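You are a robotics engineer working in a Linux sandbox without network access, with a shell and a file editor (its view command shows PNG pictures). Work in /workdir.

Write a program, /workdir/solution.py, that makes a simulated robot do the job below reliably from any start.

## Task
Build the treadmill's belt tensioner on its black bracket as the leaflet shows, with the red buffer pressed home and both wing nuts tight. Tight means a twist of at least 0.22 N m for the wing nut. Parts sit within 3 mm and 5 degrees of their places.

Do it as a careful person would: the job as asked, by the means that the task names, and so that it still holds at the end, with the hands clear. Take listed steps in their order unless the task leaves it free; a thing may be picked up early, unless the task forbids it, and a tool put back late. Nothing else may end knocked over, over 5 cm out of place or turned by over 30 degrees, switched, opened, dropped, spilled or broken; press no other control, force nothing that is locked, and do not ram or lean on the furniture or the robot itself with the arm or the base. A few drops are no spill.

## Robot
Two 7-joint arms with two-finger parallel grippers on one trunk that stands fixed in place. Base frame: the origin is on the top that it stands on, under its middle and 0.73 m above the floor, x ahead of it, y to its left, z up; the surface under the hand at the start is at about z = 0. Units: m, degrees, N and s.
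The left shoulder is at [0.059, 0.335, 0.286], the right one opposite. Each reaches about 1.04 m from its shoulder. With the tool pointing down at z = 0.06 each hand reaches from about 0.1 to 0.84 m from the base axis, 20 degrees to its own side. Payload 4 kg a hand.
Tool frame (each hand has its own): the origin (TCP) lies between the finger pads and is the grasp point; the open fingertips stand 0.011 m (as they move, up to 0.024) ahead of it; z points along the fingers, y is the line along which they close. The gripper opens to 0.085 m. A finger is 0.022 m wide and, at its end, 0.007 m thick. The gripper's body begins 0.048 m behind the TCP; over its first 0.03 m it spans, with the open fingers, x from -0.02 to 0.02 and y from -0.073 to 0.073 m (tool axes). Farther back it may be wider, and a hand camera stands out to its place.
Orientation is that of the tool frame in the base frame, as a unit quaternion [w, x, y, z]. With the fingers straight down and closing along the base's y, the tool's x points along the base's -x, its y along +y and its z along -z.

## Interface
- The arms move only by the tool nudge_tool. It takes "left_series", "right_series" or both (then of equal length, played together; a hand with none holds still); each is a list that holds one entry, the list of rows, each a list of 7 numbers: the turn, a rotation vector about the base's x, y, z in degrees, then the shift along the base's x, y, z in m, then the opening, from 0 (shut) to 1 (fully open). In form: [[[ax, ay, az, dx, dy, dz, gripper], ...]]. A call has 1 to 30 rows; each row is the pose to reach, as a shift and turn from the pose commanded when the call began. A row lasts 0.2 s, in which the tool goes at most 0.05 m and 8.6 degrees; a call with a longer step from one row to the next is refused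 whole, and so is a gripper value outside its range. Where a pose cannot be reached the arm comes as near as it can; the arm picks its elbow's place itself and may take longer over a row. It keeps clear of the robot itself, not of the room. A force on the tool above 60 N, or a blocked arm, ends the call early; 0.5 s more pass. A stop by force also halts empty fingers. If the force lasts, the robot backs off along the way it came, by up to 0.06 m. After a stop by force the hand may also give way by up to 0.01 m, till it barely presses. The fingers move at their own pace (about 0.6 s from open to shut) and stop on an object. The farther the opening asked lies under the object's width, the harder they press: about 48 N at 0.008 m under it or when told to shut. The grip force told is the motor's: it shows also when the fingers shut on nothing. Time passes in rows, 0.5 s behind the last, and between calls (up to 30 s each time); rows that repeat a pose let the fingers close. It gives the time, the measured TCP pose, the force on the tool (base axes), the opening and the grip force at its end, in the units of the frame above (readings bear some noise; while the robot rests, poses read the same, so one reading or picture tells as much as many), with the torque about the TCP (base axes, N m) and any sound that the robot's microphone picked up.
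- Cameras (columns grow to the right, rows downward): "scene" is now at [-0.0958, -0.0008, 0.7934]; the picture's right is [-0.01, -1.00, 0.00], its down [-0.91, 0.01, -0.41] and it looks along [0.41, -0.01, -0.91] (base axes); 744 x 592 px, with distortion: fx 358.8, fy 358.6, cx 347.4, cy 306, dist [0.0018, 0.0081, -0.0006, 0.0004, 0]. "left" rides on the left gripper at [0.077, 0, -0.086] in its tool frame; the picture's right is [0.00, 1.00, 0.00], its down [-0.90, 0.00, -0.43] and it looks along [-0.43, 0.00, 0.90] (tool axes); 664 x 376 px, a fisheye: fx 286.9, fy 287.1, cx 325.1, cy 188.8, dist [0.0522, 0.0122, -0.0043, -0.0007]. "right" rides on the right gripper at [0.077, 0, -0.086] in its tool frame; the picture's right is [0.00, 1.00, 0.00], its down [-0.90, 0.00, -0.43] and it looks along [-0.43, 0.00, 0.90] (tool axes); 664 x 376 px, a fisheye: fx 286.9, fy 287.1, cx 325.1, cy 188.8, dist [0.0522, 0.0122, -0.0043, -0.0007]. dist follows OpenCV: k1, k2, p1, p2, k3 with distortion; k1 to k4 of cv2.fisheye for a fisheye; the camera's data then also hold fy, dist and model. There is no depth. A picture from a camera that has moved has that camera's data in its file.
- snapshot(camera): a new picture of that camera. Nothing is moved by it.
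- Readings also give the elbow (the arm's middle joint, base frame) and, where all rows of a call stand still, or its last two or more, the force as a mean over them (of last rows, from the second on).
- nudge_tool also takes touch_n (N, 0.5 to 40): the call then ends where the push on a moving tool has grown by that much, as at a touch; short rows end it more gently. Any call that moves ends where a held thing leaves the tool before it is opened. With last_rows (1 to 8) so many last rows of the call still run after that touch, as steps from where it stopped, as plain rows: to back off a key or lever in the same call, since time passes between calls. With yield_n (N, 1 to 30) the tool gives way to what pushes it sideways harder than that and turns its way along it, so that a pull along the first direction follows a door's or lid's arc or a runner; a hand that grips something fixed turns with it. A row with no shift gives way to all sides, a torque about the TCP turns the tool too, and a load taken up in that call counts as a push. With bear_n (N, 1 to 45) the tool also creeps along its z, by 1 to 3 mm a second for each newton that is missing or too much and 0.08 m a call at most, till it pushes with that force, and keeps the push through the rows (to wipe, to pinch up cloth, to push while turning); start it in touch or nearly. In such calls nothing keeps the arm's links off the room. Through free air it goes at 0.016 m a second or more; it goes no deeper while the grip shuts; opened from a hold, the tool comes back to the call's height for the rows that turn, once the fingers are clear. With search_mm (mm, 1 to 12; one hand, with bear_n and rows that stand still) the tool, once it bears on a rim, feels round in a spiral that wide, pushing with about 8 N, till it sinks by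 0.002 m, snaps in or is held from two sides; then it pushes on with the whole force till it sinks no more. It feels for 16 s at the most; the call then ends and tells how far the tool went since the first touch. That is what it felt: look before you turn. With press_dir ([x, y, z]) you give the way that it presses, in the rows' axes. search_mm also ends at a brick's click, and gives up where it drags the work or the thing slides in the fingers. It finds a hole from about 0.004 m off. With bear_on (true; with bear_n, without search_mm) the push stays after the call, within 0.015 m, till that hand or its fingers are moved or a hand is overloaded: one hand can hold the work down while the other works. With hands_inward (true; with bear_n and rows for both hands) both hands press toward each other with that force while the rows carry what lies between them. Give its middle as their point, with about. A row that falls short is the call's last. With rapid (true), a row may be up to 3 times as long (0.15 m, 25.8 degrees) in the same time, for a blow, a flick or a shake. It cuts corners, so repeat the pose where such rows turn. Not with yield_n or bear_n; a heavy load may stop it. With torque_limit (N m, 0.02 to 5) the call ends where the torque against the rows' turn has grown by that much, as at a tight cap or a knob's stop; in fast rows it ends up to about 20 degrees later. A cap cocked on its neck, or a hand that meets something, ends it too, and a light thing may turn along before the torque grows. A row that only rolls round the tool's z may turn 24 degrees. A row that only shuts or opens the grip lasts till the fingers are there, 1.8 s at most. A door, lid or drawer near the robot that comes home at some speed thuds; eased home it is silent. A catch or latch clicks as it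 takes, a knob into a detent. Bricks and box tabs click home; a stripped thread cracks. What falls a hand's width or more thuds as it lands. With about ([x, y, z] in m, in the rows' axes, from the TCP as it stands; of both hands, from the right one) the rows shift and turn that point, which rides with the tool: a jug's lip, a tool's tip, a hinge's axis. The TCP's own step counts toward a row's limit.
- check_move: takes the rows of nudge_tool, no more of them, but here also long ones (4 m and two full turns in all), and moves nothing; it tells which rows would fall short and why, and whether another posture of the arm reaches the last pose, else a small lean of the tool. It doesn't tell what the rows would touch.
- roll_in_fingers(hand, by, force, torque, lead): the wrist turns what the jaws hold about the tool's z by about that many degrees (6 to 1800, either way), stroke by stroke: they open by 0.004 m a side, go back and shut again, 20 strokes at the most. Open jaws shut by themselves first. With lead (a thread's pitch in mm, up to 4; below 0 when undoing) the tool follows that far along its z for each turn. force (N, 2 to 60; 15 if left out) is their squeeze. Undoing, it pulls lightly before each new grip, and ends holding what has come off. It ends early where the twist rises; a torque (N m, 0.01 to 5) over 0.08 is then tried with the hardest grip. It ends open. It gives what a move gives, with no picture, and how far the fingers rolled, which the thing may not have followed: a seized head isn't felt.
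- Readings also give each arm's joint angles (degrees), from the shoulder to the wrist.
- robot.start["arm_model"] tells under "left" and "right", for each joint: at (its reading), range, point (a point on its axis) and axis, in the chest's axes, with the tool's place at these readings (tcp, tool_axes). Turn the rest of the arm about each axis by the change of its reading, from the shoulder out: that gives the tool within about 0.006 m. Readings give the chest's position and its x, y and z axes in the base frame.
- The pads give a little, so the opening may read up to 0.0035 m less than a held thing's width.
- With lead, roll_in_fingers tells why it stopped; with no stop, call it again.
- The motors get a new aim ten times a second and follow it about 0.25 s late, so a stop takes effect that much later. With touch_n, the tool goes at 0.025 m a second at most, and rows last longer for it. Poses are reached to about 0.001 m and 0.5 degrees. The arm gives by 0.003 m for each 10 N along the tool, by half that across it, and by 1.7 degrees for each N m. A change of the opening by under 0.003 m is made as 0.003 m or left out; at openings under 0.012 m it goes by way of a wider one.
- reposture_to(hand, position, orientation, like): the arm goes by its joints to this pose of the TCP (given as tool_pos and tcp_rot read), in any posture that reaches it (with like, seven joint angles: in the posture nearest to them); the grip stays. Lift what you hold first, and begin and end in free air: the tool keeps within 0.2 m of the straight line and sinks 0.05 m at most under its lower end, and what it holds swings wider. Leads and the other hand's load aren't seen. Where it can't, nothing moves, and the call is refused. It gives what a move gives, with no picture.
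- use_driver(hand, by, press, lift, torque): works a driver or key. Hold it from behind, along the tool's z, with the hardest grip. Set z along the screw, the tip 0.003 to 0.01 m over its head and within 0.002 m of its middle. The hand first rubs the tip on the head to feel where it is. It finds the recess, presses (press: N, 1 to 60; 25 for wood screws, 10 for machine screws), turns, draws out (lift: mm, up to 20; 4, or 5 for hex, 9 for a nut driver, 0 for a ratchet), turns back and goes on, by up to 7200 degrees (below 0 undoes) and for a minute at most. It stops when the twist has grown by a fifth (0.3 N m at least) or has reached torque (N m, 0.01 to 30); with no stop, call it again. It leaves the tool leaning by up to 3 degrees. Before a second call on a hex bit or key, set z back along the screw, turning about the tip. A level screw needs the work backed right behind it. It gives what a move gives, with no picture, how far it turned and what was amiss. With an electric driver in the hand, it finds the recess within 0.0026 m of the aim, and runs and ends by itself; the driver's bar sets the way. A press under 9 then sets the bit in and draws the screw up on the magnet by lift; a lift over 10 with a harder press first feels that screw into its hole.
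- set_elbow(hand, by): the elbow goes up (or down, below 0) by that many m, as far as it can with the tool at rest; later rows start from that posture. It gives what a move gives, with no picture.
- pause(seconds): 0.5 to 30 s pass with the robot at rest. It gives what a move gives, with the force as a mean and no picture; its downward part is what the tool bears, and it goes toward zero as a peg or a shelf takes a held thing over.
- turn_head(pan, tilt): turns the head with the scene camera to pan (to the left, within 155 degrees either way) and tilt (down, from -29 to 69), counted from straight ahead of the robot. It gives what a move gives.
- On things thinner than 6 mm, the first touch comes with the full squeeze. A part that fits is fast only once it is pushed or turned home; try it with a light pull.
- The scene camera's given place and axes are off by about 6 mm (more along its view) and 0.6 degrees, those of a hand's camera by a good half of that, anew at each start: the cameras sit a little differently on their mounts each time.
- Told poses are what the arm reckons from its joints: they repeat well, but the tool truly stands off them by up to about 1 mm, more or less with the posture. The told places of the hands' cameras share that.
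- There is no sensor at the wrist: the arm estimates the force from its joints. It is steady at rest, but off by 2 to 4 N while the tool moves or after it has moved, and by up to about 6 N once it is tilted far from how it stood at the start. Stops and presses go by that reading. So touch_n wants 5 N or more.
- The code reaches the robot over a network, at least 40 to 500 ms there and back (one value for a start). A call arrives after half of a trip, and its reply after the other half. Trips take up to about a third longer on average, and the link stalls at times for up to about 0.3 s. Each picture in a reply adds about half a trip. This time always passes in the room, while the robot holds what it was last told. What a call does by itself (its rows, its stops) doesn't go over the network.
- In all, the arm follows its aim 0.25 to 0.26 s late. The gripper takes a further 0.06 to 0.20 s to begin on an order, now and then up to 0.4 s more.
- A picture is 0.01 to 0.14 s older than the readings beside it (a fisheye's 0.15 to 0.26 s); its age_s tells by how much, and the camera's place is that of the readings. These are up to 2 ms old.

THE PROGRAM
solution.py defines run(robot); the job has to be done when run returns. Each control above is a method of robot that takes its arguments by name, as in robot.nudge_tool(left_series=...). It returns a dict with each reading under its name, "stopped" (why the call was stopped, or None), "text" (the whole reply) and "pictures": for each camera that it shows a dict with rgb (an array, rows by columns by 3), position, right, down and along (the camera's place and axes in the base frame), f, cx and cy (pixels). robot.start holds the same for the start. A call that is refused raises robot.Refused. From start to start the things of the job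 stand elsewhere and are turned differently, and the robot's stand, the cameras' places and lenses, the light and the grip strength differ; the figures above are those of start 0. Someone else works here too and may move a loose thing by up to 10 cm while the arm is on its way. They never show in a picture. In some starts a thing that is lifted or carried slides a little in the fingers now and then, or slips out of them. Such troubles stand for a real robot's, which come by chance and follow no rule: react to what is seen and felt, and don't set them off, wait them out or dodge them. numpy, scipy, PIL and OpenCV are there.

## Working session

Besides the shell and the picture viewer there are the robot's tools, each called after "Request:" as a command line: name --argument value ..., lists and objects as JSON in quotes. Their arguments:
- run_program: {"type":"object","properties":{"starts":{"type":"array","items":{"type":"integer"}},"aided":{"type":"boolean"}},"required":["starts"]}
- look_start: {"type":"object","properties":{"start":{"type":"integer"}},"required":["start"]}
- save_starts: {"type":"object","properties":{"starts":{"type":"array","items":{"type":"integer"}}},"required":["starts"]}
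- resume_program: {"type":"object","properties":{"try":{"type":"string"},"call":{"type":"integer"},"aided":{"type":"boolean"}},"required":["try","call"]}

Start 0 reads:
clock: 0.0
left_tool_pos: [0.4667, 0.2785, 0.2748]
left_tcp_rot: [-0.001, -0.001, 1.0, 0.0]
left_contact_force: [0.0, 0.0, 0.0]
left_wrist_torque: [0.0, 0.0, 0.0]
left_finger_gap: 0.0853
left_finger_force: 0.1
left_joint angles: [-12.2, 17.8, -25.8, 93.3, 8.1, 70.8, 164.8]
left_elbow: [0.182, 0.3631, 0.6869]
right_tool_pos: [0.4385, -0.1385, 0.3323]
right_tcp_rot: [0.0, 0.0, 1.0, 0.0]
right_contact_force: [0.0, 0.0, 0.0]
right_wrist_torque: [0.0, 0.0, 0.0]
right_finger_gap: 0.0853
right_finger_force: 0.0
right_joint angles: [-0.5, 19.8, -39.0, 82.3, 12.4, 82.2, 141.4]
right_elbow: [0.199, -0.338, 0.6831]
chest position: [-0.0, -0.0001, 0.2856]
chest axes: [[1.0, -0.0002, 0.0], [0.0002, 1.0, 0.0], [0.0, 0.0, 1.0]]
head pan, tilt: [-0.7, 65.7]
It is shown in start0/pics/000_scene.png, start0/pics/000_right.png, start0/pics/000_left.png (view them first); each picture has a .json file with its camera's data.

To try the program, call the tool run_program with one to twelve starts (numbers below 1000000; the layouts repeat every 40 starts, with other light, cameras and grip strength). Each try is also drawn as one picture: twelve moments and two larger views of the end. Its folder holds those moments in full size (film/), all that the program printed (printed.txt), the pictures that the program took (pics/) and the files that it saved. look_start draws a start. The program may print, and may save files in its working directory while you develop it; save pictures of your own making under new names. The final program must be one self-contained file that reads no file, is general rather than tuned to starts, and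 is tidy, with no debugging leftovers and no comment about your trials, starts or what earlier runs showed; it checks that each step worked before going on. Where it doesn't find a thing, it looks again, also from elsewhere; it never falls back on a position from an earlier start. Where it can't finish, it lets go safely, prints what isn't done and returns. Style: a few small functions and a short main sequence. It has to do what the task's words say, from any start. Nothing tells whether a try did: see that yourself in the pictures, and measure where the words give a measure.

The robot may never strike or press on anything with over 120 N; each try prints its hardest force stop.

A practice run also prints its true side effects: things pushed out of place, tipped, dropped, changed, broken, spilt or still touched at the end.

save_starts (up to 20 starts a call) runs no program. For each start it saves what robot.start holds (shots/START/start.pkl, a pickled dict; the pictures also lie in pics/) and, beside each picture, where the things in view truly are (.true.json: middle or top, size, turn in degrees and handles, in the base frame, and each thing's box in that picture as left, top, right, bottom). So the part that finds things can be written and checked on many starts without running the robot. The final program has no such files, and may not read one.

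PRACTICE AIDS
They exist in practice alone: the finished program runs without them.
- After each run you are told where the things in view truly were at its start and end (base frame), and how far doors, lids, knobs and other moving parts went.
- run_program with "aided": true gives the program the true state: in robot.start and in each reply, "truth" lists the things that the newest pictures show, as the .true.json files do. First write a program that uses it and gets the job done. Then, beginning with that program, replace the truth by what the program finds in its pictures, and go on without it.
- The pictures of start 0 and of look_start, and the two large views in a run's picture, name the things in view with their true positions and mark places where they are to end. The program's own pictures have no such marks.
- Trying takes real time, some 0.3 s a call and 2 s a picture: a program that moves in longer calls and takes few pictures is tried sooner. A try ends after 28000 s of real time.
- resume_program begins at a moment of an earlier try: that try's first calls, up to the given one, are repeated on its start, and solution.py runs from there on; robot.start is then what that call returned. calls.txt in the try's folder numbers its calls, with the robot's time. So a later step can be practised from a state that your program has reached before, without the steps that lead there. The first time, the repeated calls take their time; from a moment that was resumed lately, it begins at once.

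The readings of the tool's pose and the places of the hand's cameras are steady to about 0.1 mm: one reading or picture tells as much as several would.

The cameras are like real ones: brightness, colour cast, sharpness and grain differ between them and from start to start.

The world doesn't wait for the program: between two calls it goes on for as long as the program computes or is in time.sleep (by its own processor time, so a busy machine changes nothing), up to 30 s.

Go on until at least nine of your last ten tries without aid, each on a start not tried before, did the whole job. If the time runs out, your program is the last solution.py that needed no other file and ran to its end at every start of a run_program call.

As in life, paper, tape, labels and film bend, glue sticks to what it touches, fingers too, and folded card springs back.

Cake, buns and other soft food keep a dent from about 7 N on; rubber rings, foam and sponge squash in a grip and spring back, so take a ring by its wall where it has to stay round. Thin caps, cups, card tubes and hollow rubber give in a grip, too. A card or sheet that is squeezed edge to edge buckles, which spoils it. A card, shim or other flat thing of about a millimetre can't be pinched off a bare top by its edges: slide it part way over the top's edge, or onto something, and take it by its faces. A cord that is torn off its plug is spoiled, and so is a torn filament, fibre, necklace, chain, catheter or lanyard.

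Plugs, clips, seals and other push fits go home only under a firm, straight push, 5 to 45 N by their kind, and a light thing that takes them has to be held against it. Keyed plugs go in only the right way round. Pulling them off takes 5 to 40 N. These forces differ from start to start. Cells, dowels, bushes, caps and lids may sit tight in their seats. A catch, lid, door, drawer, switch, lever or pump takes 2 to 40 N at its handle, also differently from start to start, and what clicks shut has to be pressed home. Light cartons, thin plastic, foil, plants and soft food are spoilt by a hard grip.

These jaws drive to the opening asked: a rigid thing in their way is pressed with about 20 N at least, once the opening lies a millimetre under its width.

```bash
cd /workdir; ls -laR . | head -50; cat start0/pics/*.json; nproc; free -g; python3 -c "import sys; print(sys.version)"; pip list 2>/dev/null
```

```text
.:
total 16
drwxr-xr-x  4 agent agent 4096 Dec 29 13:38 .
drwxr-xr-x 22 root  root  4096 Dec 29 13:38 ..
drwxr-xr-x  2 agent agent 4096 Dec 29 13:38 pics
drwxr-xr-x  3 agent agent 4096 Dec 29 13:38 start0

./pics:
total 8
drwxr-xr-x 2 agent agent 4096 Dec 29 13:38 .
drwxr-xr-x 4 agent agent 4096 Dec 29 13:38 ..

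./start0:
total 12
drwxr-xr-x 3 agent agent 4096 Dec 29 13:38 .
drwxr-xr-x 4 agent agent 4096 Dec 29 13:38 ..
drwxr-xr-x 2 agent agent 4096 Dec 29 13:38 pics

./start0/pics:
total 1380
drwxr-xr-x 2 agent agent   4096 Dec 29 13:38 .
drwxr-xr-x 3 agent agent   4096 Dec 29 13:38 ..
-rw-r--r-- 1 agent agent    269 Jan  1  1970 000_left.json
-rw-r--r-- 1 agent agent 376889 Jan  1  1970 000_left.png
-rw-r--r-- 1 agent agent    269 Jan  1  1970 000_right.json
-rw-r--r-- 1 agent agent 339609 Jan  1  1970 000_right.png
-rw-r--r-- 1 agent agent    278 Jan  1  1970 000_scene.json
-rw-r--r-- 1 agent agent 668458 Jan  1  1970 000_scene.png
{"position": [0.39, 0.278, 0.3608], "right": [-0.0014, 1.0, -0.0005], "down": [0.9032, 0.0015, 0.4293], "along": [0.4293, 0.0002, -0.9032], "f": 286.9, "cx": 325.1, "cy": 188.8, "fy": 287.1, "dist": [0.0522, 0.0122, -0.0043, -0.0007], "model": "fisheye", "age_s": 0.22}{"position": [0.3616, -0.1388, 0.418], "right": [0.0, 1.0, -0.0011], "down": [0.9027, 0.0005, 0.4301], "along": [0.4301, -0.001, -0.9027], "f": 286.9, "cx": 325.1, "cy": 188.8, "fy": 287.1, "dist": [0.0522, 0.0122, -0.0043, -0.0007], "model": "fisheye", "age_s": 0.185}{"position": [-0.0958, -0.0008, 0.7934], "right": [-0.013, -0.9999, 0.0], "down": [-0.9116, 0.0119, -0.4108], "along": [0.4108, -0.0053, -0.9117], "f": 358.8, "cx": 347.4, "cy": 306.0, "fy": 358.6, "dist": [0.0018, 0.0081, -0.0006, 0.0004, 0], "model": "radial", "age_s": 0.039}2
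               total        used        free      shared  buff/cache   available
Mem:               3           0           3           0           0           3
Swap:              0           0           0
3.13.15 (main, Aug  5 2026, 12:25:43) [GCC 15.3.0]
```

View /workdir/start0/pics/000_scene.png

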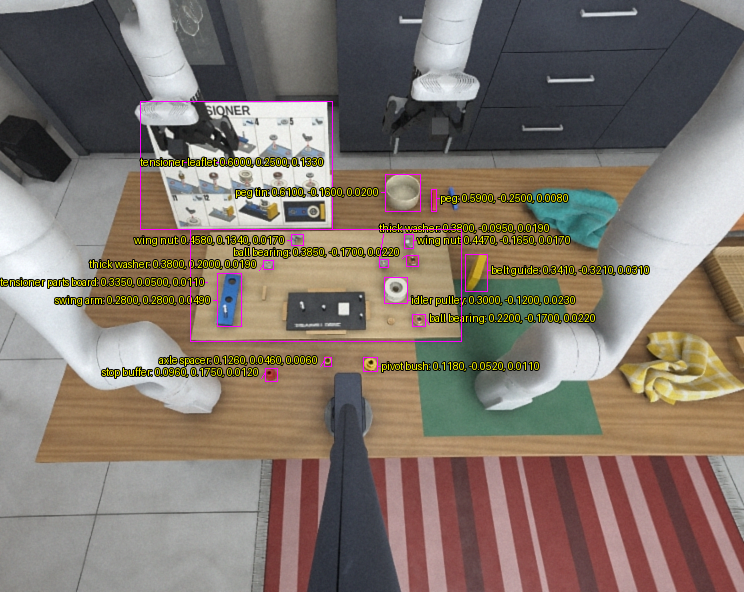

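View /workdir/start0/pics/000_right.png

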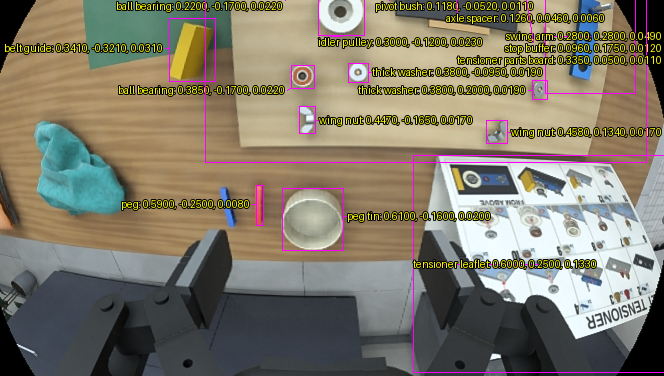

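View /workdir/start0/pics/000_left.png

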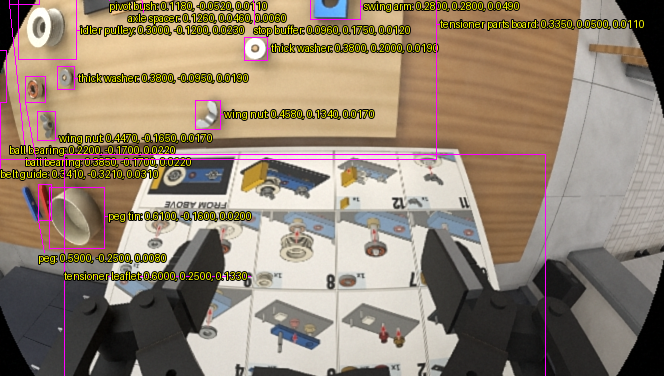

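Request:
save_starts --starts '[0,1,2,3,4,5,6,7,8,9,10,11,12,13,14,15,16,17,18,19]'

```text
shots/0: start.pkl, pics/000_scene.true.json, pics/000_right.true.json, pics/000_left.true.json
shots/1: start.pkl, pics/000_scene.true.json, pics/000_right.true.json, pics/000_left.true.json
shots/2: start.pkl, pics/000_scene.true.json, pics/000_right.true.json, pics/000_left.true.json
shots/3: start.pkl, pics/000_scene.true.json, pics/000_right.true.json, pics/000_left.true.json
shots/4: start.pkl, pics/000_scene.true.json, pics/000_right.true.json, pics/000_left.true.json
shots/5: start.pkl, pics/000_scene.true.json, pics/000_right.true.json, pics/000_left.true.json
shots/6: start.pkl, pics/000_scene.true.json, pics/000_right.true.json, pics/000_left.true.json
shots/7: start.pkl, pics/000_scene.true.json, pics/000_right.true.json, pics/000_left.true.json
shots/8: start.pkl, pics/000_scene.true.json, pics/000_right.true.json, pics/000_left.true.json
shots/9: start.pkl, pics/000_scene.true.json, pics/000_right.true.json, pics/000_left.true.json
shots/10: start.pkl, pics/000_scene.true.json, pics/000_right.true.json, pics/000_left.true.json
shots/11: start.pkl, pics/000_scene.true.json, pics/000_right.true.json, pics/000_left.true.json
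shots/12: start.pkl, pics/000_scene.true.json, pics/000_right.true.json, pics/000_left.true.json
shots/13: start.pkl, pics/000_scene.true.json, pics/000_right.true.json, pics/000_left.true.json
shots/14: start.pkl, pics/000_scene.true.json, pics/000_right.true.json, pics/000_left.true.json
shots/15: start.pkl, pics/000_scene.true.json, pics/000_right.true.json, pics/000_left.true.json
shots/16: start.pkl, pics/000_scene.true.json, pics/000_right.true.json, pics/000_left.true.json
shots/17: start.pkl, pics/000_scene.true.json, pics/000_right.true.json, pics/000_left.true.json
shots/18: start.pkl, pics/000_scene.true.json, pics/000_right.true.json, pics/000_left.true.json
shots/19: start.pkl, pics/000_scene.true.json, pics/000_right.true.json, pics/000_left.true.json
```

Request:
save_starts --starts '[20,21,22,23,24,25,26,27,28,29,30,31,32,33,34,35,36,37,38,39]'

```text
shots/20: start.pkl, pics/000_scene.true.json, pics/000_right.true.json, pics/000_left.true.json
shots/21: start.pkl, pics/000_scene.true.json, pics/000_right.true.json, pics/000_left.true.json
shots/22: start.pkl, pics/000_scene.true.json, pics/000_right.true.json, pics/000_left.true.json
shots/23: start.pkl, pics/000_scene.true.json, pics/000_right.true.json, pics/000_left.true.json
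shots/24: start.pkl, pics/000_scene.true.json, pics/000_right.true.json, pics/000_left.true.json
shots/25: start.pkl, pics/000_scene.true.json, pics/000_right.true.json, pics/000_left.true.json
shots/26: start.pkl, pics/000_scene.true.json, pics/000_right.true.json, pics/000_left.true.json
shots/27: start.pkl, pics/000_scene.true.json, pics/000_right.true.json, pics/000_left.true.json
shots/28: start.pkl, pics/000_scene.true.json, pics/000_right.true.json, pics/000_left.true.json
shots/29: start.pkl, pics/000_scene.true.json, pics/000_right.true.json, pics/000_left.true.json
shots/30: start.pkl, pics/000_scene.true.json, pics/000_right.true.json, pics/000_left.true.json
shots/31: start.pkl, pics/000_scene.true.json, pics/000_right.true.json, pics/000_left.true.json
shots/32: start.pkl, pics/000_scene.true.json, pics/000_right.true.json, pics/000_left.true.json
shots/33: start.pkl, pics/000_scene.true.json, pics/000_right.true.json, pics/000_left.true.json
shots/34: start.pkl, pics/000_scene.true.json, pics/000_right.true.json, pics/000_left.true.json
shots/35: start.pkl, pics/000_scene.true.json, pics/000_right.true.json, pics/000_left.true.json
shots/36: start.pkl, pics/000_scene.true.json, pics/000_right.true.json, pics/000_left.true.json
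shots/37: start.pkl, pics/000_scene.true.json, pics/000_right.true.json, pics/000_left.true.json
shots/38: start.pkl, pics/000_scene.true.json, pics/000_right.true.json, pics/000_left.true.json
shots/39: start.pkl, pics/000_scene.true.json, pics/000_right.true.json, pics/000_left.true.json
```

```bash
cd /workdir; python3 -c "
import pickle, json, numpy as np
s=pickle.load(open('shots/0/start.pkl','rb'))
for k,v in s.items():
    if k=='pictures':
        for c,p in v.items(): print(c,{a:(b if a!='rgb' else b.shape) for a,b in p.items()})
    else: print(k, v)
for i in range(8):
    print('----',i)
    t=json.load(open(f'shots/{i}/pics/000_scene.true.json'))
    for th in t['things']: print({k:v for k,v in th.items() if k not in('box',)})
"
```

```text
stopped None
text clock: 0.0
left_tool_pos: [0.4667, 0.2785, 0.2748]
left_tcp_rot: [-0.001, -0.001, 1.0, 0.0]
left_contact_force: [0.0, 0.0, 0.0]
left_wrist_torque: [0.0, 0.0, 0.0]
left_finger_gap: 0.0853
left_finger_force: 0.1
left_joint angles: [-12.2, 17.8, -25.8, 93.3, 8.1, 70.8, 164.8]
left_elbow: [0.182, 0.3631, 0.6869]
right_tool_pos: [0.4385, -0.1385, 0.3323]
right_tcp_rot: [0.0, 0.0, 1.0, 0.0]
right_contact_force: [0.0, 0.0, 0.0]
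right_wrist_torque: [0.0, 0.0, 0.0]
right_finger_gap: 0.0853
right_finger_force: 0.0
right_joint angles: [-0.5, 19.8, -39.0, 82.3, 12.4, 82.2, 141.4]
right_elbow: [0.199, -0.338, 0.6831]
chest position: [-0.0, -0.0001, 0.2856]
chest axes: [[1.0, -0.0002, 0.0], [0.0002, 1.0, 0.0], [0.0, 0.0, 1.0]]
head pan, tilt: [-0.7, 65.7]
clock 0.0
left_tool_pos [0.4667, 0.2785, 0.2748]
left_tcp_rot [-0.001, -0.001, 1.0, 0.0]
left_contact_force [0.0, 0.0, 0.0]
left_wrist_torque [0.0, 0.0, 0.0]
left_finger_gap 0.0853
left_finger_force 0.1
left_joint angles [-12.2, 17.8, -25.8, 93.3, 8.1, 70.8, 164.8]
left_elbow [0.182, 0.3631, 0.6869]
right_tool_pos [0.4385, -0.1385, 0.3323]
right_tcp_rot [0.0, 0.0, 1.0, 0.0]
right_contact_force [0.0, 0.0, 0.0]
right_wrist_torque [0.0, 0.0, 0.0]
right_finger_gap 0.0853
right_finger_force 0.0
right_joint angles [-0.5, 19.8, -39.0, 82.3, 12.4, 82.2, 141.4]
right_elbow [0.199, -0.338, 0.6831]
chest position [-0.0, -0.0001, 0.2856]
chest axes [[1.0, -0.0002, 0.0], [0.0002, 1.0, 0.0], [0.0, 0.0, 1.0]]
head pan, tilt [-0.7, 65.7]
scene {'position': array([-0.0958, -0.0008,  0.7934]), 'right': array([-0.013 , -0.9999,  0.    ]), 'down': array([-0.9116,  0.0119, -0.4108]), 'along': array([ 0.4108, -0.0053, -0.9117]), 'f': 358.8, 'cx': 347.4, 'cy': 306.0, 'fy': 358.6, 'dist': array([ 0.0018,  0.0081, -0.0006,  0.0004,  0.    ]), 'model': 'radial', 'age_s': 0.039, 'rgb': (592, 744, 3)}
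right {'position': array([ 0.3616, -0.1388,  0.418 ]), 'right': array([ 0.    ,  1.    , -0.0011]), 'down': array([9.027e-01, 5.000e-04, 4.301e-01]), 'along': array([ 0.4301, -0.001 , -0.9027]), 'f': 286.9, 'cx': 325.1, 'cy': 188.8, 'fy': 287.1, 'dist': array([ 0.0522,  0.0122, -0.0043, -0.0007]), 'model': 'fisheye', 'age_s': 0.185, 'rgb': (376, 664, 3)}
left {'position': array([0.39  , 0.278 , 0.3608]), 'right': array([-1.4e-03,  1.0e+00, -5.0e-04]), 'down': array([0.9032, 0.0015, 0.4293]), 'along': array([ 4.293e-01,  2.000e-04, -9.032e-01]), 'f': 286.9, 'cx': 325.1, 'cy': 188.8, 'fy': 287.1, 'dist': array([ 0.0522,  0.0122, -0.0043, -0.0007]), 'model': 'fisheye', 'age_s': 0.22, 'rgb': (376, 664, 3)}
arm_model {'left': {'at': [-12.21, 17.82, -25.78, 93.3, 8.12, 70.82, 164.76], 'range': [[-175.0, 175.0], [-126.0, 126.0], [-175.0, 175.0], [2.0, 145.0], [-175.0, 175.0], [-117.0, 117.0], [-175.0, 175.0]], 'point': [[0.06, 0.33, -0.1283], [0.0589, 0.3353, 0.0], [0.1204, 0.3551, 0.2003], [0.182, 0.3626, 0.4015], [0.3706, 0.3049, 0.3335], [0.467, 0.2786, 0.2986], [0.4668, 0.2785, 0.1311]], 'axis': [[0.0, 0.0, -1.0], [-0.2115, 0.9774, 0.0], [0.2991, 0.0647, 0.952], [0.2142, 0.9677, -0.1331], [0.9111, -0.247, -0.3299], [0.2618, 0.9651, 0.0003], [-0.0012, 0.0006, -1.0]], 'slides': [False, False, False, False, False, False, False], 'tcp': [0.4666, 0.2786, -0.0109], 'tool_axes': [[-1.0, -0.0012, 0.0012], [-0.0012, 1.0, 0.0006], [-0.0012, 0.0006, -1.0]]}, 'right': {'at': [-0.48, 19.82, -39.0, 82.31, 12.42, 82.24, 141.45], 'range': [[-175.0, 175.0], [-126.0, 126.0], [-175.0, 175.0], [2.0, 145.0], [-175.0, 175.0], [-117.0, 117.0], [-175.0, 175.0]], 'point': [[0.06, -0.33, -0.1283], [0.06, -0.3354, 0.0], [0.1312, -0.3423, 0.198], [0.1988, -0.3379, 0.3972], [0.3566, -0.2043, 0.3704], [0.4386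, -0.1388, 0.3561], [0.4384, -0.1386, 0.1886]], 'axis': [[0.0, 0.0, 1.0], [0.0083, 1.0, 0.0], [-0.339, 0.0028, -0.9408], [-0.5856, 0.782, 0.2134], [-0.775, -0.6173, 0.1353], [-0.623, 0.7822, 0.0002], [0.0003, 0.0, 1.0]], 'slides': [False, False, False, False, False, False, False], 'tcp': [0.4384, -0.1386, 0.0466], 'tool_axes': [[-1.0, 0.0003, 0.0003], [0.0003, 1.0, 0.0], [-0.0003, 0.0, -1.0]]}}
---- 0
{'name': 'pivot bush', 'centre': [0.118, -0.052, 0.011], 'size': [0.03, 0.03, 0.022], 'yaw': 95.0, 'tilt': 0, 'foot_top_z': [0.0, 0.022]}
{'name': 'swing arm', 'centre': [0.28, 0.28, 0.049], 'size': [0.135, 0.036, 0.074], 'yaw': 178.0, 'tilt': 16, 'foot_top_z': [0.009, 0.09]}
{'name': 'thick washer', 'centre': [0.38, 0.2, 0.019], 'size': [0.025, 0.025, 0.004], 'yaw': -90.0, 'tilt': 0, 'foot_top_z': [0.017, 0.021]}
{'name': 'axle spacer', 'centre': [0.126, 0.046, 0.006], 'size': [0.018, 0.018, 0.012], 'yaw': -29.0, 'tilt': 0, 'foot_top_z': [0.0, 0.012]}
{'name': 'ball bearing', 'centre': [0.22, -0.17, 0.022], 'size': [0.03, 0.03, 0.009], 'yaw': -90.0, 'tilt': 0, 'foot_top_z': [0.017, 0.026]}
{'name': 'idler pulley', 'centre': [0.3, -0.12, 0.023], 'size': [0.055, 0.055, 0.028], 'yaw': -90.0, 'tilt': 0, 'foot_top_z': [0.009, 0.037]}
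{'name': 'ball bearing', 'centre': [0.385, -0.17, 0.022], 'size': [0.03, 0.03, 0.009], 'yaw': -90.0, 'tilt': 0, 'foot_top_z': [0.017, 0.026]}
{'name': 'thick washer', 'centre': [0.38, -0.095, 0.019], 'size': [0.025, 0.025, 0.004], 'yaw': -90.0, 'tilt': 0, 'foot_top_z': [0.017, 0.021]}
{'name': 'belt guide', 'centre': [0.341, -0.321, 0.031], 'size': [0.018, 0.072, 0.062], 'yaw': 66.0, 'tilt': 0, 'foot_top_z': [0.0, 0.062]}
{'name': 'stop buffer', 'centre': [0.096, 0.175, 0.012], 'size': [0.026, 0.026, 0.023], 'yaw': 145.0, 'tilt': 0, 'foot_top_z': [0.0, 0.023]}
{'name': 'wing nut', 'centre': [0.458, 0.134, 0.017], 'size': [0.04, 0.016, 0.02], 'yaw': -39.0, 'tilt': 90, 'foot_top_z': [0.009, 0.025]}
{'name': 'wing nut', 'centre': [0.447, -0.165, 0.017], 'size': [0.04, 0.016, 0.02], 'yaw': 4.0, 'tilt': 90, 'foot_top_z': [0.009, 0.025]}
{'name': 'tensioner leaflet', 'centre': [0.6, 0.25, 0.133], 'size': [0.42, 0.193, 0.265], 'yaw': -90.0, 'tilt': 0, 'foot_top_z': [0.0, 0.265]}
{'name': 'peg tin', 'centre': [0.61, -0.16, 0.02], 'size': [0.096, 0.096, 0.04], 'yaw': -90.0, 'tilt': 0, 'foot_top_z': [0.0, 0.04]}
{'name': 'peg', 'centre': [0.59, -0.25, 0.008], 'size': [0.072, 0.01, 0.016], 'yaw': -6.0, 'tilt': 0, 'foot_top_z': [0.0, 0.016]}
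{'name': 'tensioner parts board', 'centre': [0.335, 0.05, 0.011], 'size': [0.64, 0.31, 0.021], 'yaw': -90.0, 'tilt': 0, 'foot_top_z': [0.0, 0.021]}
---- 1
{'name': 'pivot bush', 'centre': [0.155, 0.209, 0.011], 'size': [0.03, 0.03, 0.022], 'yaw': -116.0, 'tilt': 0, 'foot_top_z': [0.0, 0.022]}
{'name': 'swing arm', 'centre': [0.268, 0.157, 0.05], 'size': [0.135, 0.036, 0.074], 'yaw': 103.0, 'tilt': 4, 'foot_top_z': [0.009, 0.092]}
{'name': 'thick washer', 'centre': [0.38, 0.1, 0.019], 'size': [0.025, 0.025, 0.004], 'yaw': -90.0, 'tilt': 0, 'foot_top_z': [0.017, 0.021]}
{'name': 'axle spacer', 'centre': [0.17, -0.088, 0.006], 'size': [0.018, 0.018, 0.012], 'yaw': -6.0, 'tilt': 0, 'foot_top_z': [0.0, 0.012]}
{'name': 'ball bearing', 'centre': [0.22, -0.27, 0.022], 'size': [0.03, 0.03, 0.009], 'yaw': -90.0, 'tilt': 0, 'foot_top_z': [0.017, 0.026]}
{'name': 'idler pulley', 'centre': [0.087, -0.192, 0.014], 'size': [0.055, 0.055, 0.028], 'yaw': 129.0, 'tilt': 0, 'foot_top_z': [0.0, 0.028]}
{'name': 'ball bearing', 'centre': [0.385, -0.27, 0.022], 'size': [0.03, 0.03, 0.009], 'yaw': -90.0, 'tilt': 0, 'foot_top_z': [0.017, 0.026]}
{'name': 'thick washer', 'centre': [0.38, -0.195, 0.019], 'size': [0.025, 0.025, 0.004], 'yaw': -90.0, 'tilt': 0, 'foot_top_z': [0.017, 0.021]}
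{'name': 'belt guide', 'centre': [0.262, -0.342, 0.04], 'size': [0.018, 0.072, 0.062], 'yaw': 110.0, 'tilt': 0, 'foot_top_z': [0.009, 0.071]}
{'name': 'stop buffer', 'centre': [0.2, 0.149, 0.021], 'size': [0.026, 0.026, 0.023], 'yaw': -56.0, 'tilt': 0, 'foot_top_z': [0.009, 0.032]}
{'name': 'wing nut', 'centre': [0.358, 0.065, 0.017], 'size': [0.04, 0.016, 0.02], 'yaw': -177.0, 'tilt': 90, 'foot_top_z': [0.009, 0.025]}
{'name': 'wing nut', 'centre': [0.35, -0.138, 0.017], 'size': [0.04, 0.016, 0.02], 'yaw': 152.0, 'tilt': 90, 'foot_top_z': [0.009, 0.025]}
{'name': 'tensioner leaflet', 'centre': [0.6, 0.15, 0.133], 'size': [0.42, 0.193, 0.265], 'yaw': -90.0, 'tilt': 0, 'foot_top_z': [0.0, 0.265]}
{'name': 'tensioner parts board', 'centre': [0.335, -0.05, 0.011], 'size': [0.64, 0.31, 0.021], 'yaw': -90.0, 'tilt': 0, 'foot_top_z': [0.0, 0.021]}
{'name': 'peg tin', 'centre': [0.61, -0.26, 0.02], 'size': [0.096, 0.096, 0.04], 'yaw': -90.0, 'tilt': 0, 'foot_top_z': [0.0, 0.04]}
{'name': 'tensioner bracket', 'centre': [0.25, -0.05, 0.035], 'size': [0.19, 0.1, 0.051], 'yaw': -90.0, 'tilt': 0, 'foot_top_z': [0.009, 0.06]}
---- 2
{'name': 'pivot bush', 'centre': [0.122, 0.01, 0.011], 'size': [0.03, 0.03, 0.022], 'yaw': -103.0, 'tilt': 0, 'foot_top_z': [0.0, 0.022]}
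{'name': 'swing arm', 'centre': [0.302, 0.349, 0.046], 'size': [0.135, 0.036, 0.074], 'yaw': -144.0, 'tilt': 0, 'foot_top_z': [0.009, 0.083]}
{'name': 'thick washer', 'centre': [0.38, 0.2, 0.019], 'size': [0.025, 0.025, 0.004], 'yaw': -90.0, 'tilt': 0, 'foot_top_z': [0.017, 0.021]}
{'name': 'axle spacer', 'centre': [0.243, -0.11, 0.015], 'size': [0.018, 0.018, 0.012], 'yaw': -101.0, 'tilt': 0, 'foot_top_z': [0.009, 0.021]}
{'name': 'ball bearing', 'centre': [0.22, -0.17, 0.022], 'size': [0.03, 0.03, 0.009], 'yaw': -90.0, 'tilt': 0, 'foot_top_z': [0.017, 0.026]}
{'name': 'idler pulley', 'centre': [0.099, -0.138, 0.014], 'size': [0.055, 0.055, 0.028], 'yaw': 43.0, 'tilt': 0, 'foot_top_z': [0.0, 0.028]}
{'name': 'ball bearing', 'centre': [0.385, -0.17, 0.022], 'size': [0.03, 0.03, 0.009], 'yaw': -90.0, 'tilt': 0, 'foot_top_z': [0.017, 0.026]}
{'name': 'thick washer', 'centre': [0.38, -0.095, 0.019], 'size': [0.025, 0.025, 0.004], 'yaw': -90.0, 'tilt': 0, 'foot_top_z': [0.017, 0.021]}
{'name': 'belt guide', 'centre': [0.133, -0.242, 0.009], 'size': [0.018, 0.072, 0.062], 'yaw': 35.0, 'tilt': 90, 'foot_top_z': [0.0, 0.018]}
{'name': 'stop buffer', 'centre': [0.171, 0.284, 0.016], 'size': [0.026, 0.026, 0.023], 'yaw': -107.0, 'tilt': 37, 'foot_top_z': [-0.003, 0.036]}
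{'name': 'wing nut', 'centre': [0.37, 0.095, 0.019], 'size': [0.04, 0.016, 0.02], 'yaw': -90.0, 'tilt': 0, 'foot_top_z': [0.009, 0.029]}
{'name': 'wing nut', 'centre': [0.419, -0.023, 0.017], 'size': [0.04, 0.016, 0.02], 'yaw': 178.0, 'tilt': 90, 'foot_top_z': [0.009, 0.025]}
{'name': 'tensioner leaflet', 'centre': [0.6, 0.25, 0.133], 'size': [0.42, 0.193, 0.265], 'yaw': -90.0, 'tilt': 0, 'foot_top_z': [0.0, 0.265]}
{'name': 'peg tin', 'centre': [0.61, -0.16, 0.02], 'size': [0.096, 0.096, 0.04], 'yaw': -90.0, 'tilt': 0, 'foot_top_z': [0.0, 0.04]}
{'name': 'peg', 'centre': [0.59, -0.25, 0.008], 'size': [0.072, 0.01, 0.016], 'yaw': -6.0, 'tilt': 0, 'foot_top_z': [0.0, 0.016]}
{'name': 'tensioner parts board', 'centre': [0.335, 0.05, 0.011], 'size': [0.64, 0.31, 0.021], 'yaw': -90.0, 'tilt': 0, 'foot_top_z': [0.0, 0.021]}
---- 3
{'name': 'pivot bush', 'centre': [0.151, 0.088, 0.011], 'size': [0.03, 0.03, 0.022], 'yaw': -5.0, 'tilt': 0, 'foot_top_z': [0.0, 0.022]}
{'name': 'swing arm', 'centre': [0.259, 0.184, 0.051], 'size': [0.135, 0.036, 0.074], 'yaw': 165.0, 'tilt': 8, 'foot_top_z': [0.009, 0.092]}
{'name': 'thick washer', 'centre': [0.38, 0.05, 0.019], 'size': [0.025, 0.025, 0.004], 'yaw': -90.0, 'tilt': 0, 'foot_top_z': [0.017, 0.021]}
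{'name': 'axle spacer', 'centre': [0.145, -0.155, 0.006], 'size': [0.018, 0.018, 0.012], 'yaw': 11.0, 'tilt': 0, 'foot_top_z': [0.0, 0.012]}
{'name': 'ball bearing', 'centre': [0.22, -0.32, 0.022], 'size': [0.03, 0.03, 0.009], 'yaw': -90.0, 'tilt': 0, 'foot_top_z': [0.017, 0.026]}
{'name': 'idler pulley', 'centre': [0.11, -0.05, 0.014], 'size': [0.055, 0.055, 0.028], 'yaw': 141.0, 'tilt': 0, 'foot_top_z': [0.0, 0.028]}
{'name': 'ball bearing', 'centre': [0.385, -0.32, 0.022], 'size': [0.03, 0.03, 0.009], 'yaw': -90.0, 'tilt': 0, 'foot_top_z': [0.017, 0.026]}
{'name': 'thick washer', 'centre': [0.38, -0.245, 0.019], 'size': [0.025, 0.025, 0.004], 'yaw': -90.0, 'tilt': 0, 'foot_top_z': [0.017, 0.021]}
{'name': 'belt guide', 'centre': [0.228, -0.418, 0.04], 'size': [0.018, 0.072, 0.062], 'yaw': 48.0, 'tilt': 0, 'foot_top_z': [0.009, 0.071]}
{'name': 'stop buffer', 'centre': [0.167, -0.219, 0.012], 'size': [0.026, 0.026, 0.023], 'yaw': -11.0, 'tilt': 0, 'foot_top_z': [0.0, 0.023]}
{'name': 'wing nut', 'centre': [0.362, -0.002, 0.017], 'size': [0.04, 0.016, 0.02], 'yaw': -80.0, 'tilt': 90, 'foot_top_z': [0.009, 0.025]}
{'name': 'wing nut', 'centre': [0.379, -0.407, 0.017], 'size': [0.04, 0.016, 0.02], 'yaw': 98.0, 'tilt': 90, 'foot_top_z': [0.009, 0.025]}
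{'name': 'tensioner parts board', 'centre': [0.335, -0.1, 0.011], 'size': [0.64, 0.31, 0.021], 'yaw': -90.0, 'tilt': 0, 'foot_top_z': [0.0, 0.021]}
{'name': 'tensioner bracket', 'centre': [0.25, -0.1, 0.035], 'size': [0.19, 0.1, 0.051], 'yaw': -90.0, 'tilt': 0, 'foot_top_z': [0.009, 0.06]}
{'name': 'tensioner leaflet', 'centre': [0.6, 0.1, 0.133], 'size': [0.42, 0.193, 0.265], 'yaw': -90.0, 'tilt': 0, 'foot_top_z': [0.0, 0.265]}
{'name': 'peg', 'centre': [0.595, -0.455, 0.008], 'size': [0.072, 0.01, 0.016], 'yaw': 5.0, 'tilt': 0, 'foot_top_z': [0.0, 0.016]}
---- 4
{'name': 'pivot bush', 'centre': [0.261, 0.025, 0.02], 'size': [0.03, 0.03, 0.022], 'yaw': 178.0, 'tilt': 0, 'foot_top_z': [0.009, 0.031]}
{'name': 'swing arm', 'centre': [0.25, 0.181, 0.044], 'size': [0.135, 0.036, 0.074], 'yaw': 14.0, 'tilt': 15, 'foot_top_z': [0.0, 0.088]}
{'name': 'thick washer', 'centre': [0.38, 0.0, 0.019], 'size': [0.025, 0.025, 0.004], 'yaw': -90.0, 'tilt': 0, 'foot_top_z': [0.017, 0.021]}
{'name': 'axle spacer', 'centre': [0.183, -0.303, 0.015], 'size': [0.018, 0.018, 0.012], 'yaw': 46.0, 'tilt': 0, 'foot_top_z': [0.009, 0.021]}
{'name': 'ball bearing', 'centre': [0.22, -0.37, 0.022], 'size': [0.03, 0.03, 0.009], 'yaw': -90.0, 'tilt': 0, 'foot_top_z': [0.017, 0.026]}
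{'name': 'idler pulley', 'centre': [0.3, -0.32, 0.023], 'size': [0.055, 0.055, 0.028], 'yaw': -90.0, 'tilt': 0, 'foot_top_z': [0.009, 0.037]}
{'name': 'ball bearing', 'centre': [0.385, -0.37, 0.022], 'size': [0.03, 0.03, 0.009], 'yaw': -90.0, 'tilt': 0, 'foot_top_z': [0.017, 0.026]}
{'name': 'thick washer', 'centre': [0.38, -0.295, 0.019], 'size': [0.025, 0.025, 0.004], 'yaw': -90.0, 'tilt': 0, 'foot_top_z': [0.017, 0.021]}
{'name': 'belt guide', 'centre': [0.253, -0.445, 0.04], 'size': [0.018, 0.072, 0.062], 'yaw': -72.0, 'tilt': 0, 'foot_top_z': [0.009, 0.071]}
{'name': 'stop buffer', 'centre': [0.122, -0.142, 0.012], 'size': [0.026, 0.026, 0.023], 'yaw': -55.0, 'tilt': 0, 'foot_top_z': [0.0, 0.023]}
{'name': 'wing nut', 'centre': [0.402, -0.047, 0.017], 'size': [0.04, 0.016, 0.02], 'yaw': 57.0, 'tilt': 90, 'foot_top_z': [0.009, 0.025]}
{'name': 'wing nut', 'centre': [0.48, -0.193, 0.017], 'size': [0.04, 0.016, 0.02], 'yaw': 33.0, 'tilt': 90, 'foot_top_z': [0.009, 0.025]}
{'name': 'peg', 'centre': [0.595, -0.505, 0.008], 'size': [0.072, 0.01, 0.016], 'yaw': 5.0, 'tilt': 0, 'foot_top_z': [0.0, 0.016]}
{'name': 'peg', 'centre': [0.59, -0.45, 0.008], 'size': [0.072, 0.01, 0.016], 'yaw': -6.0, 'tilt': 0, 'foot_top_z': [0.0, 0.016]}
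{'name': 'tensioner parts board', 'centre': [0.335, -0.15, 0.011], 'size': [0.64, 0.31, 0.021], 'yaw': -90.0, 'tilt': 0, 'foot_top_z': [0.0, 0.021]}
{'name': 'tensioner leaflet', 'centre': [0.6, 0.05, 0.133], 'size': [0.42, 0.193, 0.265], 'yaw': -90.0, 'tilt': 0, 'foot_top_z': [0.0, 0.265]}
---- 5
{'name': 'pivot bush', 'centre': [0.151, 0.224, 0.011], 'size': [0.03, 0.03, 0.022], 'yaw': 84.0, 'tilt': 0, 'foot_top_z': [0.0, 0.022]}
{'name': 'swing arm', 'centre': [0.248, 0.106, 0.046], 'size': [0.135, 0.036, 0.074], 'yaw': 77.0, 'tilt': 0, 'foot_top_z': [0.009, 0.083]}
{'name': 'thick washer', 'centre': [0.38, 0.05, 0.019], 'size': [0.025, 0.025, 0.004], 'yaw': -90.0, 'tilt': 0, 'foot_top_z': [0.017, 0.021]}
{'name': 'axle spacer', 'centre': [0.288, -0.256, 0.015], 'size': [0.018, 0.018, 0.012], 'yaw': -61.0, 'tilt': 0, 'foot_top_z': [0.009, 0.021]}
{'name': 'ball bearing', 'centre': [0.22, -0.32, 0.022], 'size': [0.03, 0.03, 0.009], 'yaw': -90.0, 'tilt': 0, 'foot_top_z': [0.017, 0.026]}
{'name': 'idler pulley', 'centre': [0.106, -0.077, 0.014], 'size': [0.055, 0.055, 0.028], 'yaw': -129.0, 'tilt': 0, 'foot_top_z': [0.0, 0.028]}
{'name': 'ball bearing', 'centre': [0.385, -0.32, 0.022], 'size': [0.03, 0.03, 0.009], 'yaw': -90.0, 'tilt': 0, 'foot_top_z': [0.017, 0.026]}
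{'name': 'thick washer', 'centre': [0.38, -0.245, 0.019], 'size': [0.025, 0.025, 0.004], 'yaw': -90.0, 'tilt': 0, 'foot_top_z': [0.017, 0.021]}
{'name': 'belt guide', 'centre': [0.182, -0.381, 0.04], 'size': [0.018, 0.072, 0.062], 'yaw': -128.0, 'tilt': 0, 'foot_top_z': [0.009, 0.071]}
{'name': 'stop buffer', 'centre': [0.078, 0.076, 0.012], 'size': [0.026, 0.026, 0.023], 'yaw': -2.0, 'tilt': 0, 'foot_top_z': [0.0, 0.023]}
{'name': 'wing nut', 'centre': [0.433, -0.003, 0.017], 'size': [0.04, 0.016, 0.02], 'yaw': 58.0, 'tilt': 90, 'foot_top_z': [0.009, 0.025]}
{'name': 'wing nut', 'centre': [0.457, -0.312, 0.017], 'size': [0.04, 0.016, 0.02], 'yaw': 107.0, 'tilt': 90, 'foot_top_z': [0.009, 0.025]}
{'name': 'tensioner leaflet', 'centre': [0.602, 0.127, 0.133], 'size': [0.42, 0.193, 0.265], 'yaw': -90.0, 'tilt': 0, 'foot_top_z': [0.0, 0.265]}
{'name': 'peg', 'centre': [0.595, -0.455, 0.008], 'size': [0.072, 0.01, 0.016], 'yaw': 5.0, 'tilt': 0, 'foot_top_z': [0.0, 0.016]}
{'name': 'peg', 'centre': [0.59, -0.4, 0.008], 'size': [0.072, 0.01, 0.016], 'yaw': -6.0, 'tilt': 0, 'foot_top_z': [0.0, 0.016]}
{'name': 'peg tin', 'centre': [0.61, -0.31, 0.02], 'size': [0.096, 0.096, 0.04], 'yaw': -90.0, 'tilt': 0, 'foot_top_z': [0.0, 0.04]}
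---- 6
{'name': 'pivot bush', 'centre': [0.103, -0.006, 0.011], 'size': [0.03, 0.03, 0.022], 'yaw': 49.0, 'tilt': 0, 'foot_top_z': [0.0, 0.022]}
{'name': 'swing arm', 'centre': [0.159, 0.178, 0.046], 'size': [0.135, 0.036, 0.074], 'yaw': 63.0, 'tilt': 0, 'foot_top_z': [0.009, 0.083]}
{'name': 'thick washer', 'centre': [0.33, 0.15, 0.019], 'size': [0.025, 0.025, 0.004], 'yaw': -90.0, 'tilt': 0, 'foot_top_z': [0.017, 0.021]}
{'name': 'axle spacer', 'centre': [0.088, -0.09, 0.006], 'size': [0.018, 0.018, 0.012], 'yaw': 96.0, 'tilt': 0, 'foot_top_z': [0.0, 0.012]}
{'name': 'ball bearing', 'centre': [0.17, -0.22, 0.022], 'size': [0.03, 0.03, 0.009], 'yaw': -90.0, 'tilt': 0, 'foot_top_z': [0.017, 0.026]}
{'name': 'idler pulley', 'centre': [0.25, -0.147, 0.023], 'size': [0.055, 0.055, 0.028], 'yaw': 139.0, 'tilt': 0, 'foot_top_z': [0.009, 0.037]}
{'name': 'ball bearing', 'centre': [0.335, -0.22, 0.022], 'size': [0.03, 0.03, 0.009], 'yaw': -90.0, 'tilt': 0, 'foot_top_z': [0.017, 0.026]}
{'name': 'thick washer', 'centre': [0.33, -0.145, 0.019], 'size': [0.025, 0.025, 0.004], 'yaw': -90.0, 'tilt': 0, 'foot_top_z': [0.017, 0.021]}
{'name': 'belt guide', 'centre': [0.265, -0.272, 0.04], 'size': [0.018, 0.072, 0.062], 'yaw': 61.0, 'tilt': 0, 'foot_top_z': [0.009, 0.071]}
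{'name': 'stop buffer', 'centre': [0.052, 0.127, 0.012], 'size': [0.026, 0.026, 0.023], 'yaw': 85.0, 'tilt': 0, 'foot_top_z': [0.0, 0.023]}
{'name': 'wing nut', 'centre': [0.314, 0.228, 0.017], 'size': [0.04, 0.016, 0.02], 'yaw': -20.0, 'tilt': 90, 'foot_top_z': [0.009, 0.025]}
{'name': 'wing nut', 'centre': [0.429, -0.241, 0.017], 'size': [0.04, 0.016, 0.02], 'yaw': 16.0, 'tilt': 90, 'foot_top_z': [0.009, 0.025]}
{'name': 'peg', 'centre': [0.54, -0.3, 0.008], 'size': [0.072, 0.01, 0.016], 'yaw': -6.0, 'tilt': 0, 'foot_top_z': [0.0, 0.016]}
{'name': 'peg', 'centre': [0.545, -0.355, 0.008], 'size': [0.072, 0.01, 0.016], 'yaw': 5.0, 'tilt': 0, 'foot_top_z': [0.0, 0.016]}
{'name': 'peg tin', 'centre': [0.56, -0.21, 0.02], 'size': [0.096, 0.096, 0.04], 'yaw': -90.0, 'tilt': 0, 'foot_top_z': [0.0, 0.04]}
{'name': 'tensioner leaflet', 'centre': [0.55, 0.2, 0.133], 'size': [0.42, 0.193, 0.265], 'yaw': -90.0, 'tilt': 0, 'foot_top_z': [0.0, 0.265]}
---- 7
{'name': 'pivot bush', 'centre': [0.245, 0.133, 0.02], 'size': [0.03, 0.03, 0.022], 'yaw': -49.0, 'tilt': 0, 'foot_top_z': [0.009, 0.031]}
{'name': 'swing arm', 'centre': [0.238, 0.249, 0.046], 'size': [0.135, 0.036, 0.074], 'yaw': 16.0, 'tilt': 0, 'foot_top_z': [0.009, 0.083]}
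{'name': 'thick washer', 'centre': [0.38, 0.1, 0.019], 'size': [0.025, 0.025, 0.004], 'yaw': -90.0, 'tilt': 0, 'foot_top_z': [0.017, 0.021]}
{'name': 'axle spacer', 'centre': [0.134, -0.089, 0.006], 'size': [0.018, 0.018, 0.012], 'yaw': -110.0, 'tilt': 0, 'foot_top_z': [0.0, 0.012]}
{'name': 'ball bearing', 'centre': [0.22, -0.27, 0.022], 'size': [0.03, 0.03, 0.009], 'yaw': -90.0, 'tilt': 0, 'foot_top_z': [0.017, 0.026]}
{'name': 'idler pulley', 'centre': [0.311, -0.232, 0.023], 'size': [0.055, 0.055, 0.028], 'yaw': 10.0, 'tilt': 0, 'foot_top_z': [0.009, 0.037]}
{'name': 'ball bearing', 'centre': [0.385, -0.27, 0.022], 'size': [0.03, 0.03, 0.009], 'yaw': -90.0, 'tilt': 0, 'foot_top_z': [0.017, 0.026]}
{'name': 'thick washer', 'centre': [0.38, -0.195, 0.019], 'size': [0.025, 0.025, 0.004], 'yaw': -90.0, 'tilt': 0, 'foot_top_z': [0.017, 0.021]}
{'name': 'belt guide', 'centre': [0.216, -0.405, 0.014], 'size': [0.018, 0.072, 0.062], 'yaw': -81.0, 'tilt': 99, 'foot_top_z': [0.0, 0.027]}
{'name': 'stop buffer', 'centre': [0.181, 0.182, 0.021], 'size': [0.026, 0.026, 0.023], 'yaw': -132.0, 'tilt': 0, 'foot_top_z': [0.009, 0.032]}
{'name': 'wing nut', 'centre': [0.449, 0.042, 0.017], 'size': [0.04, 0.016, 0.02], 'yaw': -20.0, 'tilt': 90, 'foot_top_z': [0.003, 0.03]}
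{'name': 'wing nut', 'centre': [0.391, -0.069, 0.017], 'size': [0.04, 0.016, 0.02], 'yaw': -22.0, 'tilt': 90, 'foot_top_z': [0.003, 0.03]}
{'name': 'tensioner leaflet', 'centre': [0.6, 0.15, 0.133], 'size': [0.42, 0.193, 0.265], 'yaw': -90.0, 'tilt': 0, 'foot_top_z': [0.0, 0.265]}
{'name': 'peg tin', 'centre': [0.61, -0.26, 0.02], 'size': [0.096, 0.096, 0.04], 'yaw': -90.0, 'tilt': 0, 'foot_top_z': [0.0, 0.04]}
{'name': 'peg', 'centre': [0.59, -0.35, 0.008], 'size': [0.072, 0.01, 0.016], 'yaw': -6.0, 'tilt': 0, 'foot_top_z': [0.0, 0.016]}
{'name': 'peg', 'centre': [0.595, -0.405, 0.008], 'size': [0.072, 0.01, 0.016], 'yaw': 5.0, 'tilt': 0, 'foot_top_z': [0.0, 0.016]}
```

```bash
mkdir -p /workdir/dev && cd /workdir && cat > dev/base.py <<'EOF'
import numpy as np, cv2, pickle, json
from scipy.spatial.transform import Rotation as Rot

def quat_R(q):
    return Rot.from_quat([q[1], q[2], q[3], q[0]]).as_matrix()
def R_quat(R):
    q = Rot.from_matrix(R).as_quat()
    return [float(q[3]), float(q[0]), float(q[1]), float(q[2])]
DOWN = np.diag([-1.0, 1.0, -1.0])
def rz(d): return Rot.from_euler('z', d, degrees=True).as_matrix()
def ry(d): return Rot.from_euler('y', d, degrees=True).as_matrix()
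def rx(d): return Rot.from_euler('x', d, degrees=True).as_matrix()

class Arm:
    def __init__(s, robot, name):
        s.r = robot; s.n = name; s.last = robot.start
        s.p = np.array(robot.start[name + '_tool_pos'], float)
        s.R = quat_R(robot.start[name + '_tcp_rot']); s.g = 1.0
    def go(s, p=None, R=None, g=None, step=0.04, turn=8.0, hold=0, **kw):
        p = s.p if p is None else np.array(p, float); R = s.R if R is None else R
        g = s.g if g is None else g
        while True:
            rv = Rot.from_matrix(R @ s.R.T).as_rotvec(degrees=True); d = p - s.p
            n = max(1, int(np.ceil(max(np.linalg.norm(d) / step, np.linalg.norm(rv) / turn))))
            m = min(n, 30 - hold)
            rows = [[*(rv * (i + 1) / n), *(d * (i + 1) / n), g] for i in range(m)]
            rows += [rows[-1]] * hold
            out = s.r.nudge_tool(**{s.n + '_series': [[[float(v) for v in r] for r in rows]]}, **kw)
            s.last = out; s.g = g
            s.p = s.p + d * m / n; s.R = Rot.from_rotvec(rv * m / n, degrees=True).as_matrix() @ s.R
            if out['stopped']:
                s.p = np.array(out[s.n + '_tool_pos']); s.R = quat_R(out[s.n + '_tcp_rot'])
                return out
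            if m == n: return out
EOF
cat dev/base.py > solution.py; cat >> solution.py <<'EOF'
def run(robot):
    L = Arm(robot, 'left'); Rr = Arm(robot, 'right')
    o = L.go([0.35, 0.25, 0.30])
    print(o['text']); print(o.keys(), o['pictures'].keys())
    # leaflet
    R = ry(-35) @ DOWN
    cam = np.array([0.077, 0, -0.086])
    along = R @ np.array([-0.43, 0, 0.9])
    for zc, xc in ((0.21, 0.635), (0.135, 0.59), (0.06, 0.545)):
        for y in (0.39, 0.30, 0.21, 0.12):
            c = np.array([xc, y, zc]) - along * 0.17 + np.array([0.02,0,0.035])
            o = L.go(c - R @ cam, R)
            print(o['stopped'], o['left_tool_pos'], L.p)
            o = robot.snapshot(camera='left')
    print(o['text'])
    o = robot.snapshot(camera='scene')
EOF
```

```text
(no output)
```

Request:
run_program --starts '[0]' --aided true

```text
start 0: the program ran to its end; ended at 25 s after 26 calls; force stops 0; side effects: none; picture: runs/003_start0/film.png
truly, at the start (base frame, m): pivot bush middle [0.118, -0.052, 0.011], turned 95.0 degrees; swing arm middle [0.28, 0.28, 0.049], turned 178.0 degrees; thick washer middle [0.38, 0.2, 0.019], turned -90.0 degrees; axle spacer middle [0.126, 0.046, 0.006], turned -29.0 degrees; ball bearing middle [0.22, -0.17, 0.022], turned -90.0 degrees; idler pulley middle [0.3, -0.12, 0.023], turned -90.0 degrees; ball bearing middle [0.385, -0.17, 0.022], turned -90.0 degrees; thick washer middle [0.38, -0.095, 0.019], turned -90.0 degrees; belt guide middle [0.341, -0.321, 0.031], turned 66.0 degrees; stop buffer middle [0.096, 0.175, 0.012], turned 145.0 degrees; wing nut middle [0.458, 0.134, 0.017], turned -39.0 degrees; wing nut middle [0.447, -0.165, 0.017], turned 4.0 degrees; tensioner leaflet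 middle [0.6, 0.25, 0.133], turned -90.0 degrees; peg tin middle [0.61, -0.16, 0.02], turned -90.0 degrees; peg middle [0.59, -0.25, 0.008], turned -6.0 degrees; tensioner parts board middle [0.335, 0.05, 0.011], turned -90.0 degrees
truly, at the end (base frame, m): pivot bush middle [0.118, -0.052, 0.011], turned 95.0 degrees; swing arm middle [0.28, 0.28, 0.049], turned 178.0 degrees; thick washer middle [0.38, 0.2, 0.019], turned -90.0 degrees; axle spacer middle [0.126, 0.046, 0.006], turned -29.0 degrees; ball bearing middle [0.22, -0.17, 0.022], turned -90.0 degrees; idler pulley middle [0.3, -0.12, 0.023], turned -90.0 degrees; ball bearing middle [0.385, -0.17, 0.022], turned -90.0 degrees; thick washer middle [0.38, -0.095, 0.019], turned -90.0 degrees; belt guide middle [0.341, -0.321, 0.031], turned 66.0 degrees; stop buffer middle [0.096, 0.175, 0.012], turned 145.0 degrees; wing nut middle [0.458, 0.134, 0.017], turned -39.0 degrees; wing nut middle [0.447, -0.165, 0.017], turned 4.0 degrees; tensioner leaflet middle [0.6, 0.25, 0.133], turned -90.0 degrees; tensioner parts board middle [0.335, 0.05, 0.011], turned -90.0 degrees; tensioner bracket middle [0.25, 0.05, 0.035], turned -90.0 degrees; peg tin middle [0.61, -0.16, 0.02], turned -90.0 degrees
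clock: 1.4
left_tool_pos: [0.349, 0.25, 0.3003]
left_tcp_rot: [0.002, 0.0, 1.0, 0.001]
left_contact_force: [0.0, 0.6, 0.1]
left_wrist_torque: [-0.04, -0.07, -0.11]
left_finger_gap: 0.0853
left_finger_force: 0.1
left_joint angles: [-13.1, 0.9, -28.6, 107.2, 0.6, 71.9, 164.2]
left_elbow: [0.0619, 0.3369, 0.7069]
right_tool_pos: [0.4385, -0.1385, 0.3322]
right_tcp_rot: [-0.001, 0.0, 1.0, 0.0]
right_contact_force: [-0.4, -0.2, -0.4]
right_wrist_torque: [0.04, -0.06, 0.0]
right_finger_gap: 0.0853
right_finger_force: 0.0
right_joint angles: [-0.5, 19.8, -39.0, 82.3, 12.4, 82.3, 141.4]
right_elbow: [0.199, -0.338, 0.6831]
left joints allow a turn about the tool's z of: [10.0, -340.0]
chest position: [-0.0, -0.0001, 0.2856]
chest axes: [[1.0, 0.0, 0.0], [0.0, 1.0, 0.0], [0.0, 0.0, 1.0]]
head pan, tilt: [-0.7, 65.7]
dict_keys(['stopped', 'text', 'clock', 'left_tool_pos', 'left_tcp_rot', 'left_contact_force', 'left_wrist_torque', 'left_finger_gap', 'left_finger_force', 'left_joint angles', 'left_elbow', 'right_tool_pos', 'right_tcp_rot', 'right_contact_force', 'right_wrist_torque', 'right_finger_gap', 'right_finger_force', 'right_joint angles', 'right_elbow', "left joints allow a turn about the tool's z of", 'chest position', 'chest axes', 'head pan, tilt', 'truth', 'pictures']) dict_keys([])
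None [0.6199, 0.3905, 0.3024] [0.61976507 0.39       0.30212014]
None [0.6197, 0.3004, 0.3023] [0.61976507 0.3        0.30212014]
None [0.6198, 0.21, 0.3027] [0.61976507 0.21       0.30212014]
None [0.6202, 0.1202, 0.3015] [0.61976507 0.12       0.30212014]
None [0.5746, 0.3904, 0.2275] [0.57476507 0.39       0.22712014]
None [0.5743, 0.3003, 0.2276] [0.57476507 0.3        0.22712014]
None [0.5748, 0.2103, 0.2271] [0.57476507 0.21       0.22712014]
None [0.5748, 0.1196, 0.2271] [0.57476507 0.12       0.22712014]
None [0.5302, 0.3898, 0.1526] [0.52976507 0.39       0.15212014]
None [0.5291, 0.301, 0.1524] [0.52976507 0.3        0.15212014]
None [0.5293, 0.2107, 0.1519] [0.52976507 0.21       0.15212014]
None [0.5295, 0.1195, 0.1521] [0.52976507 0.12       0.15212014]
taken
```

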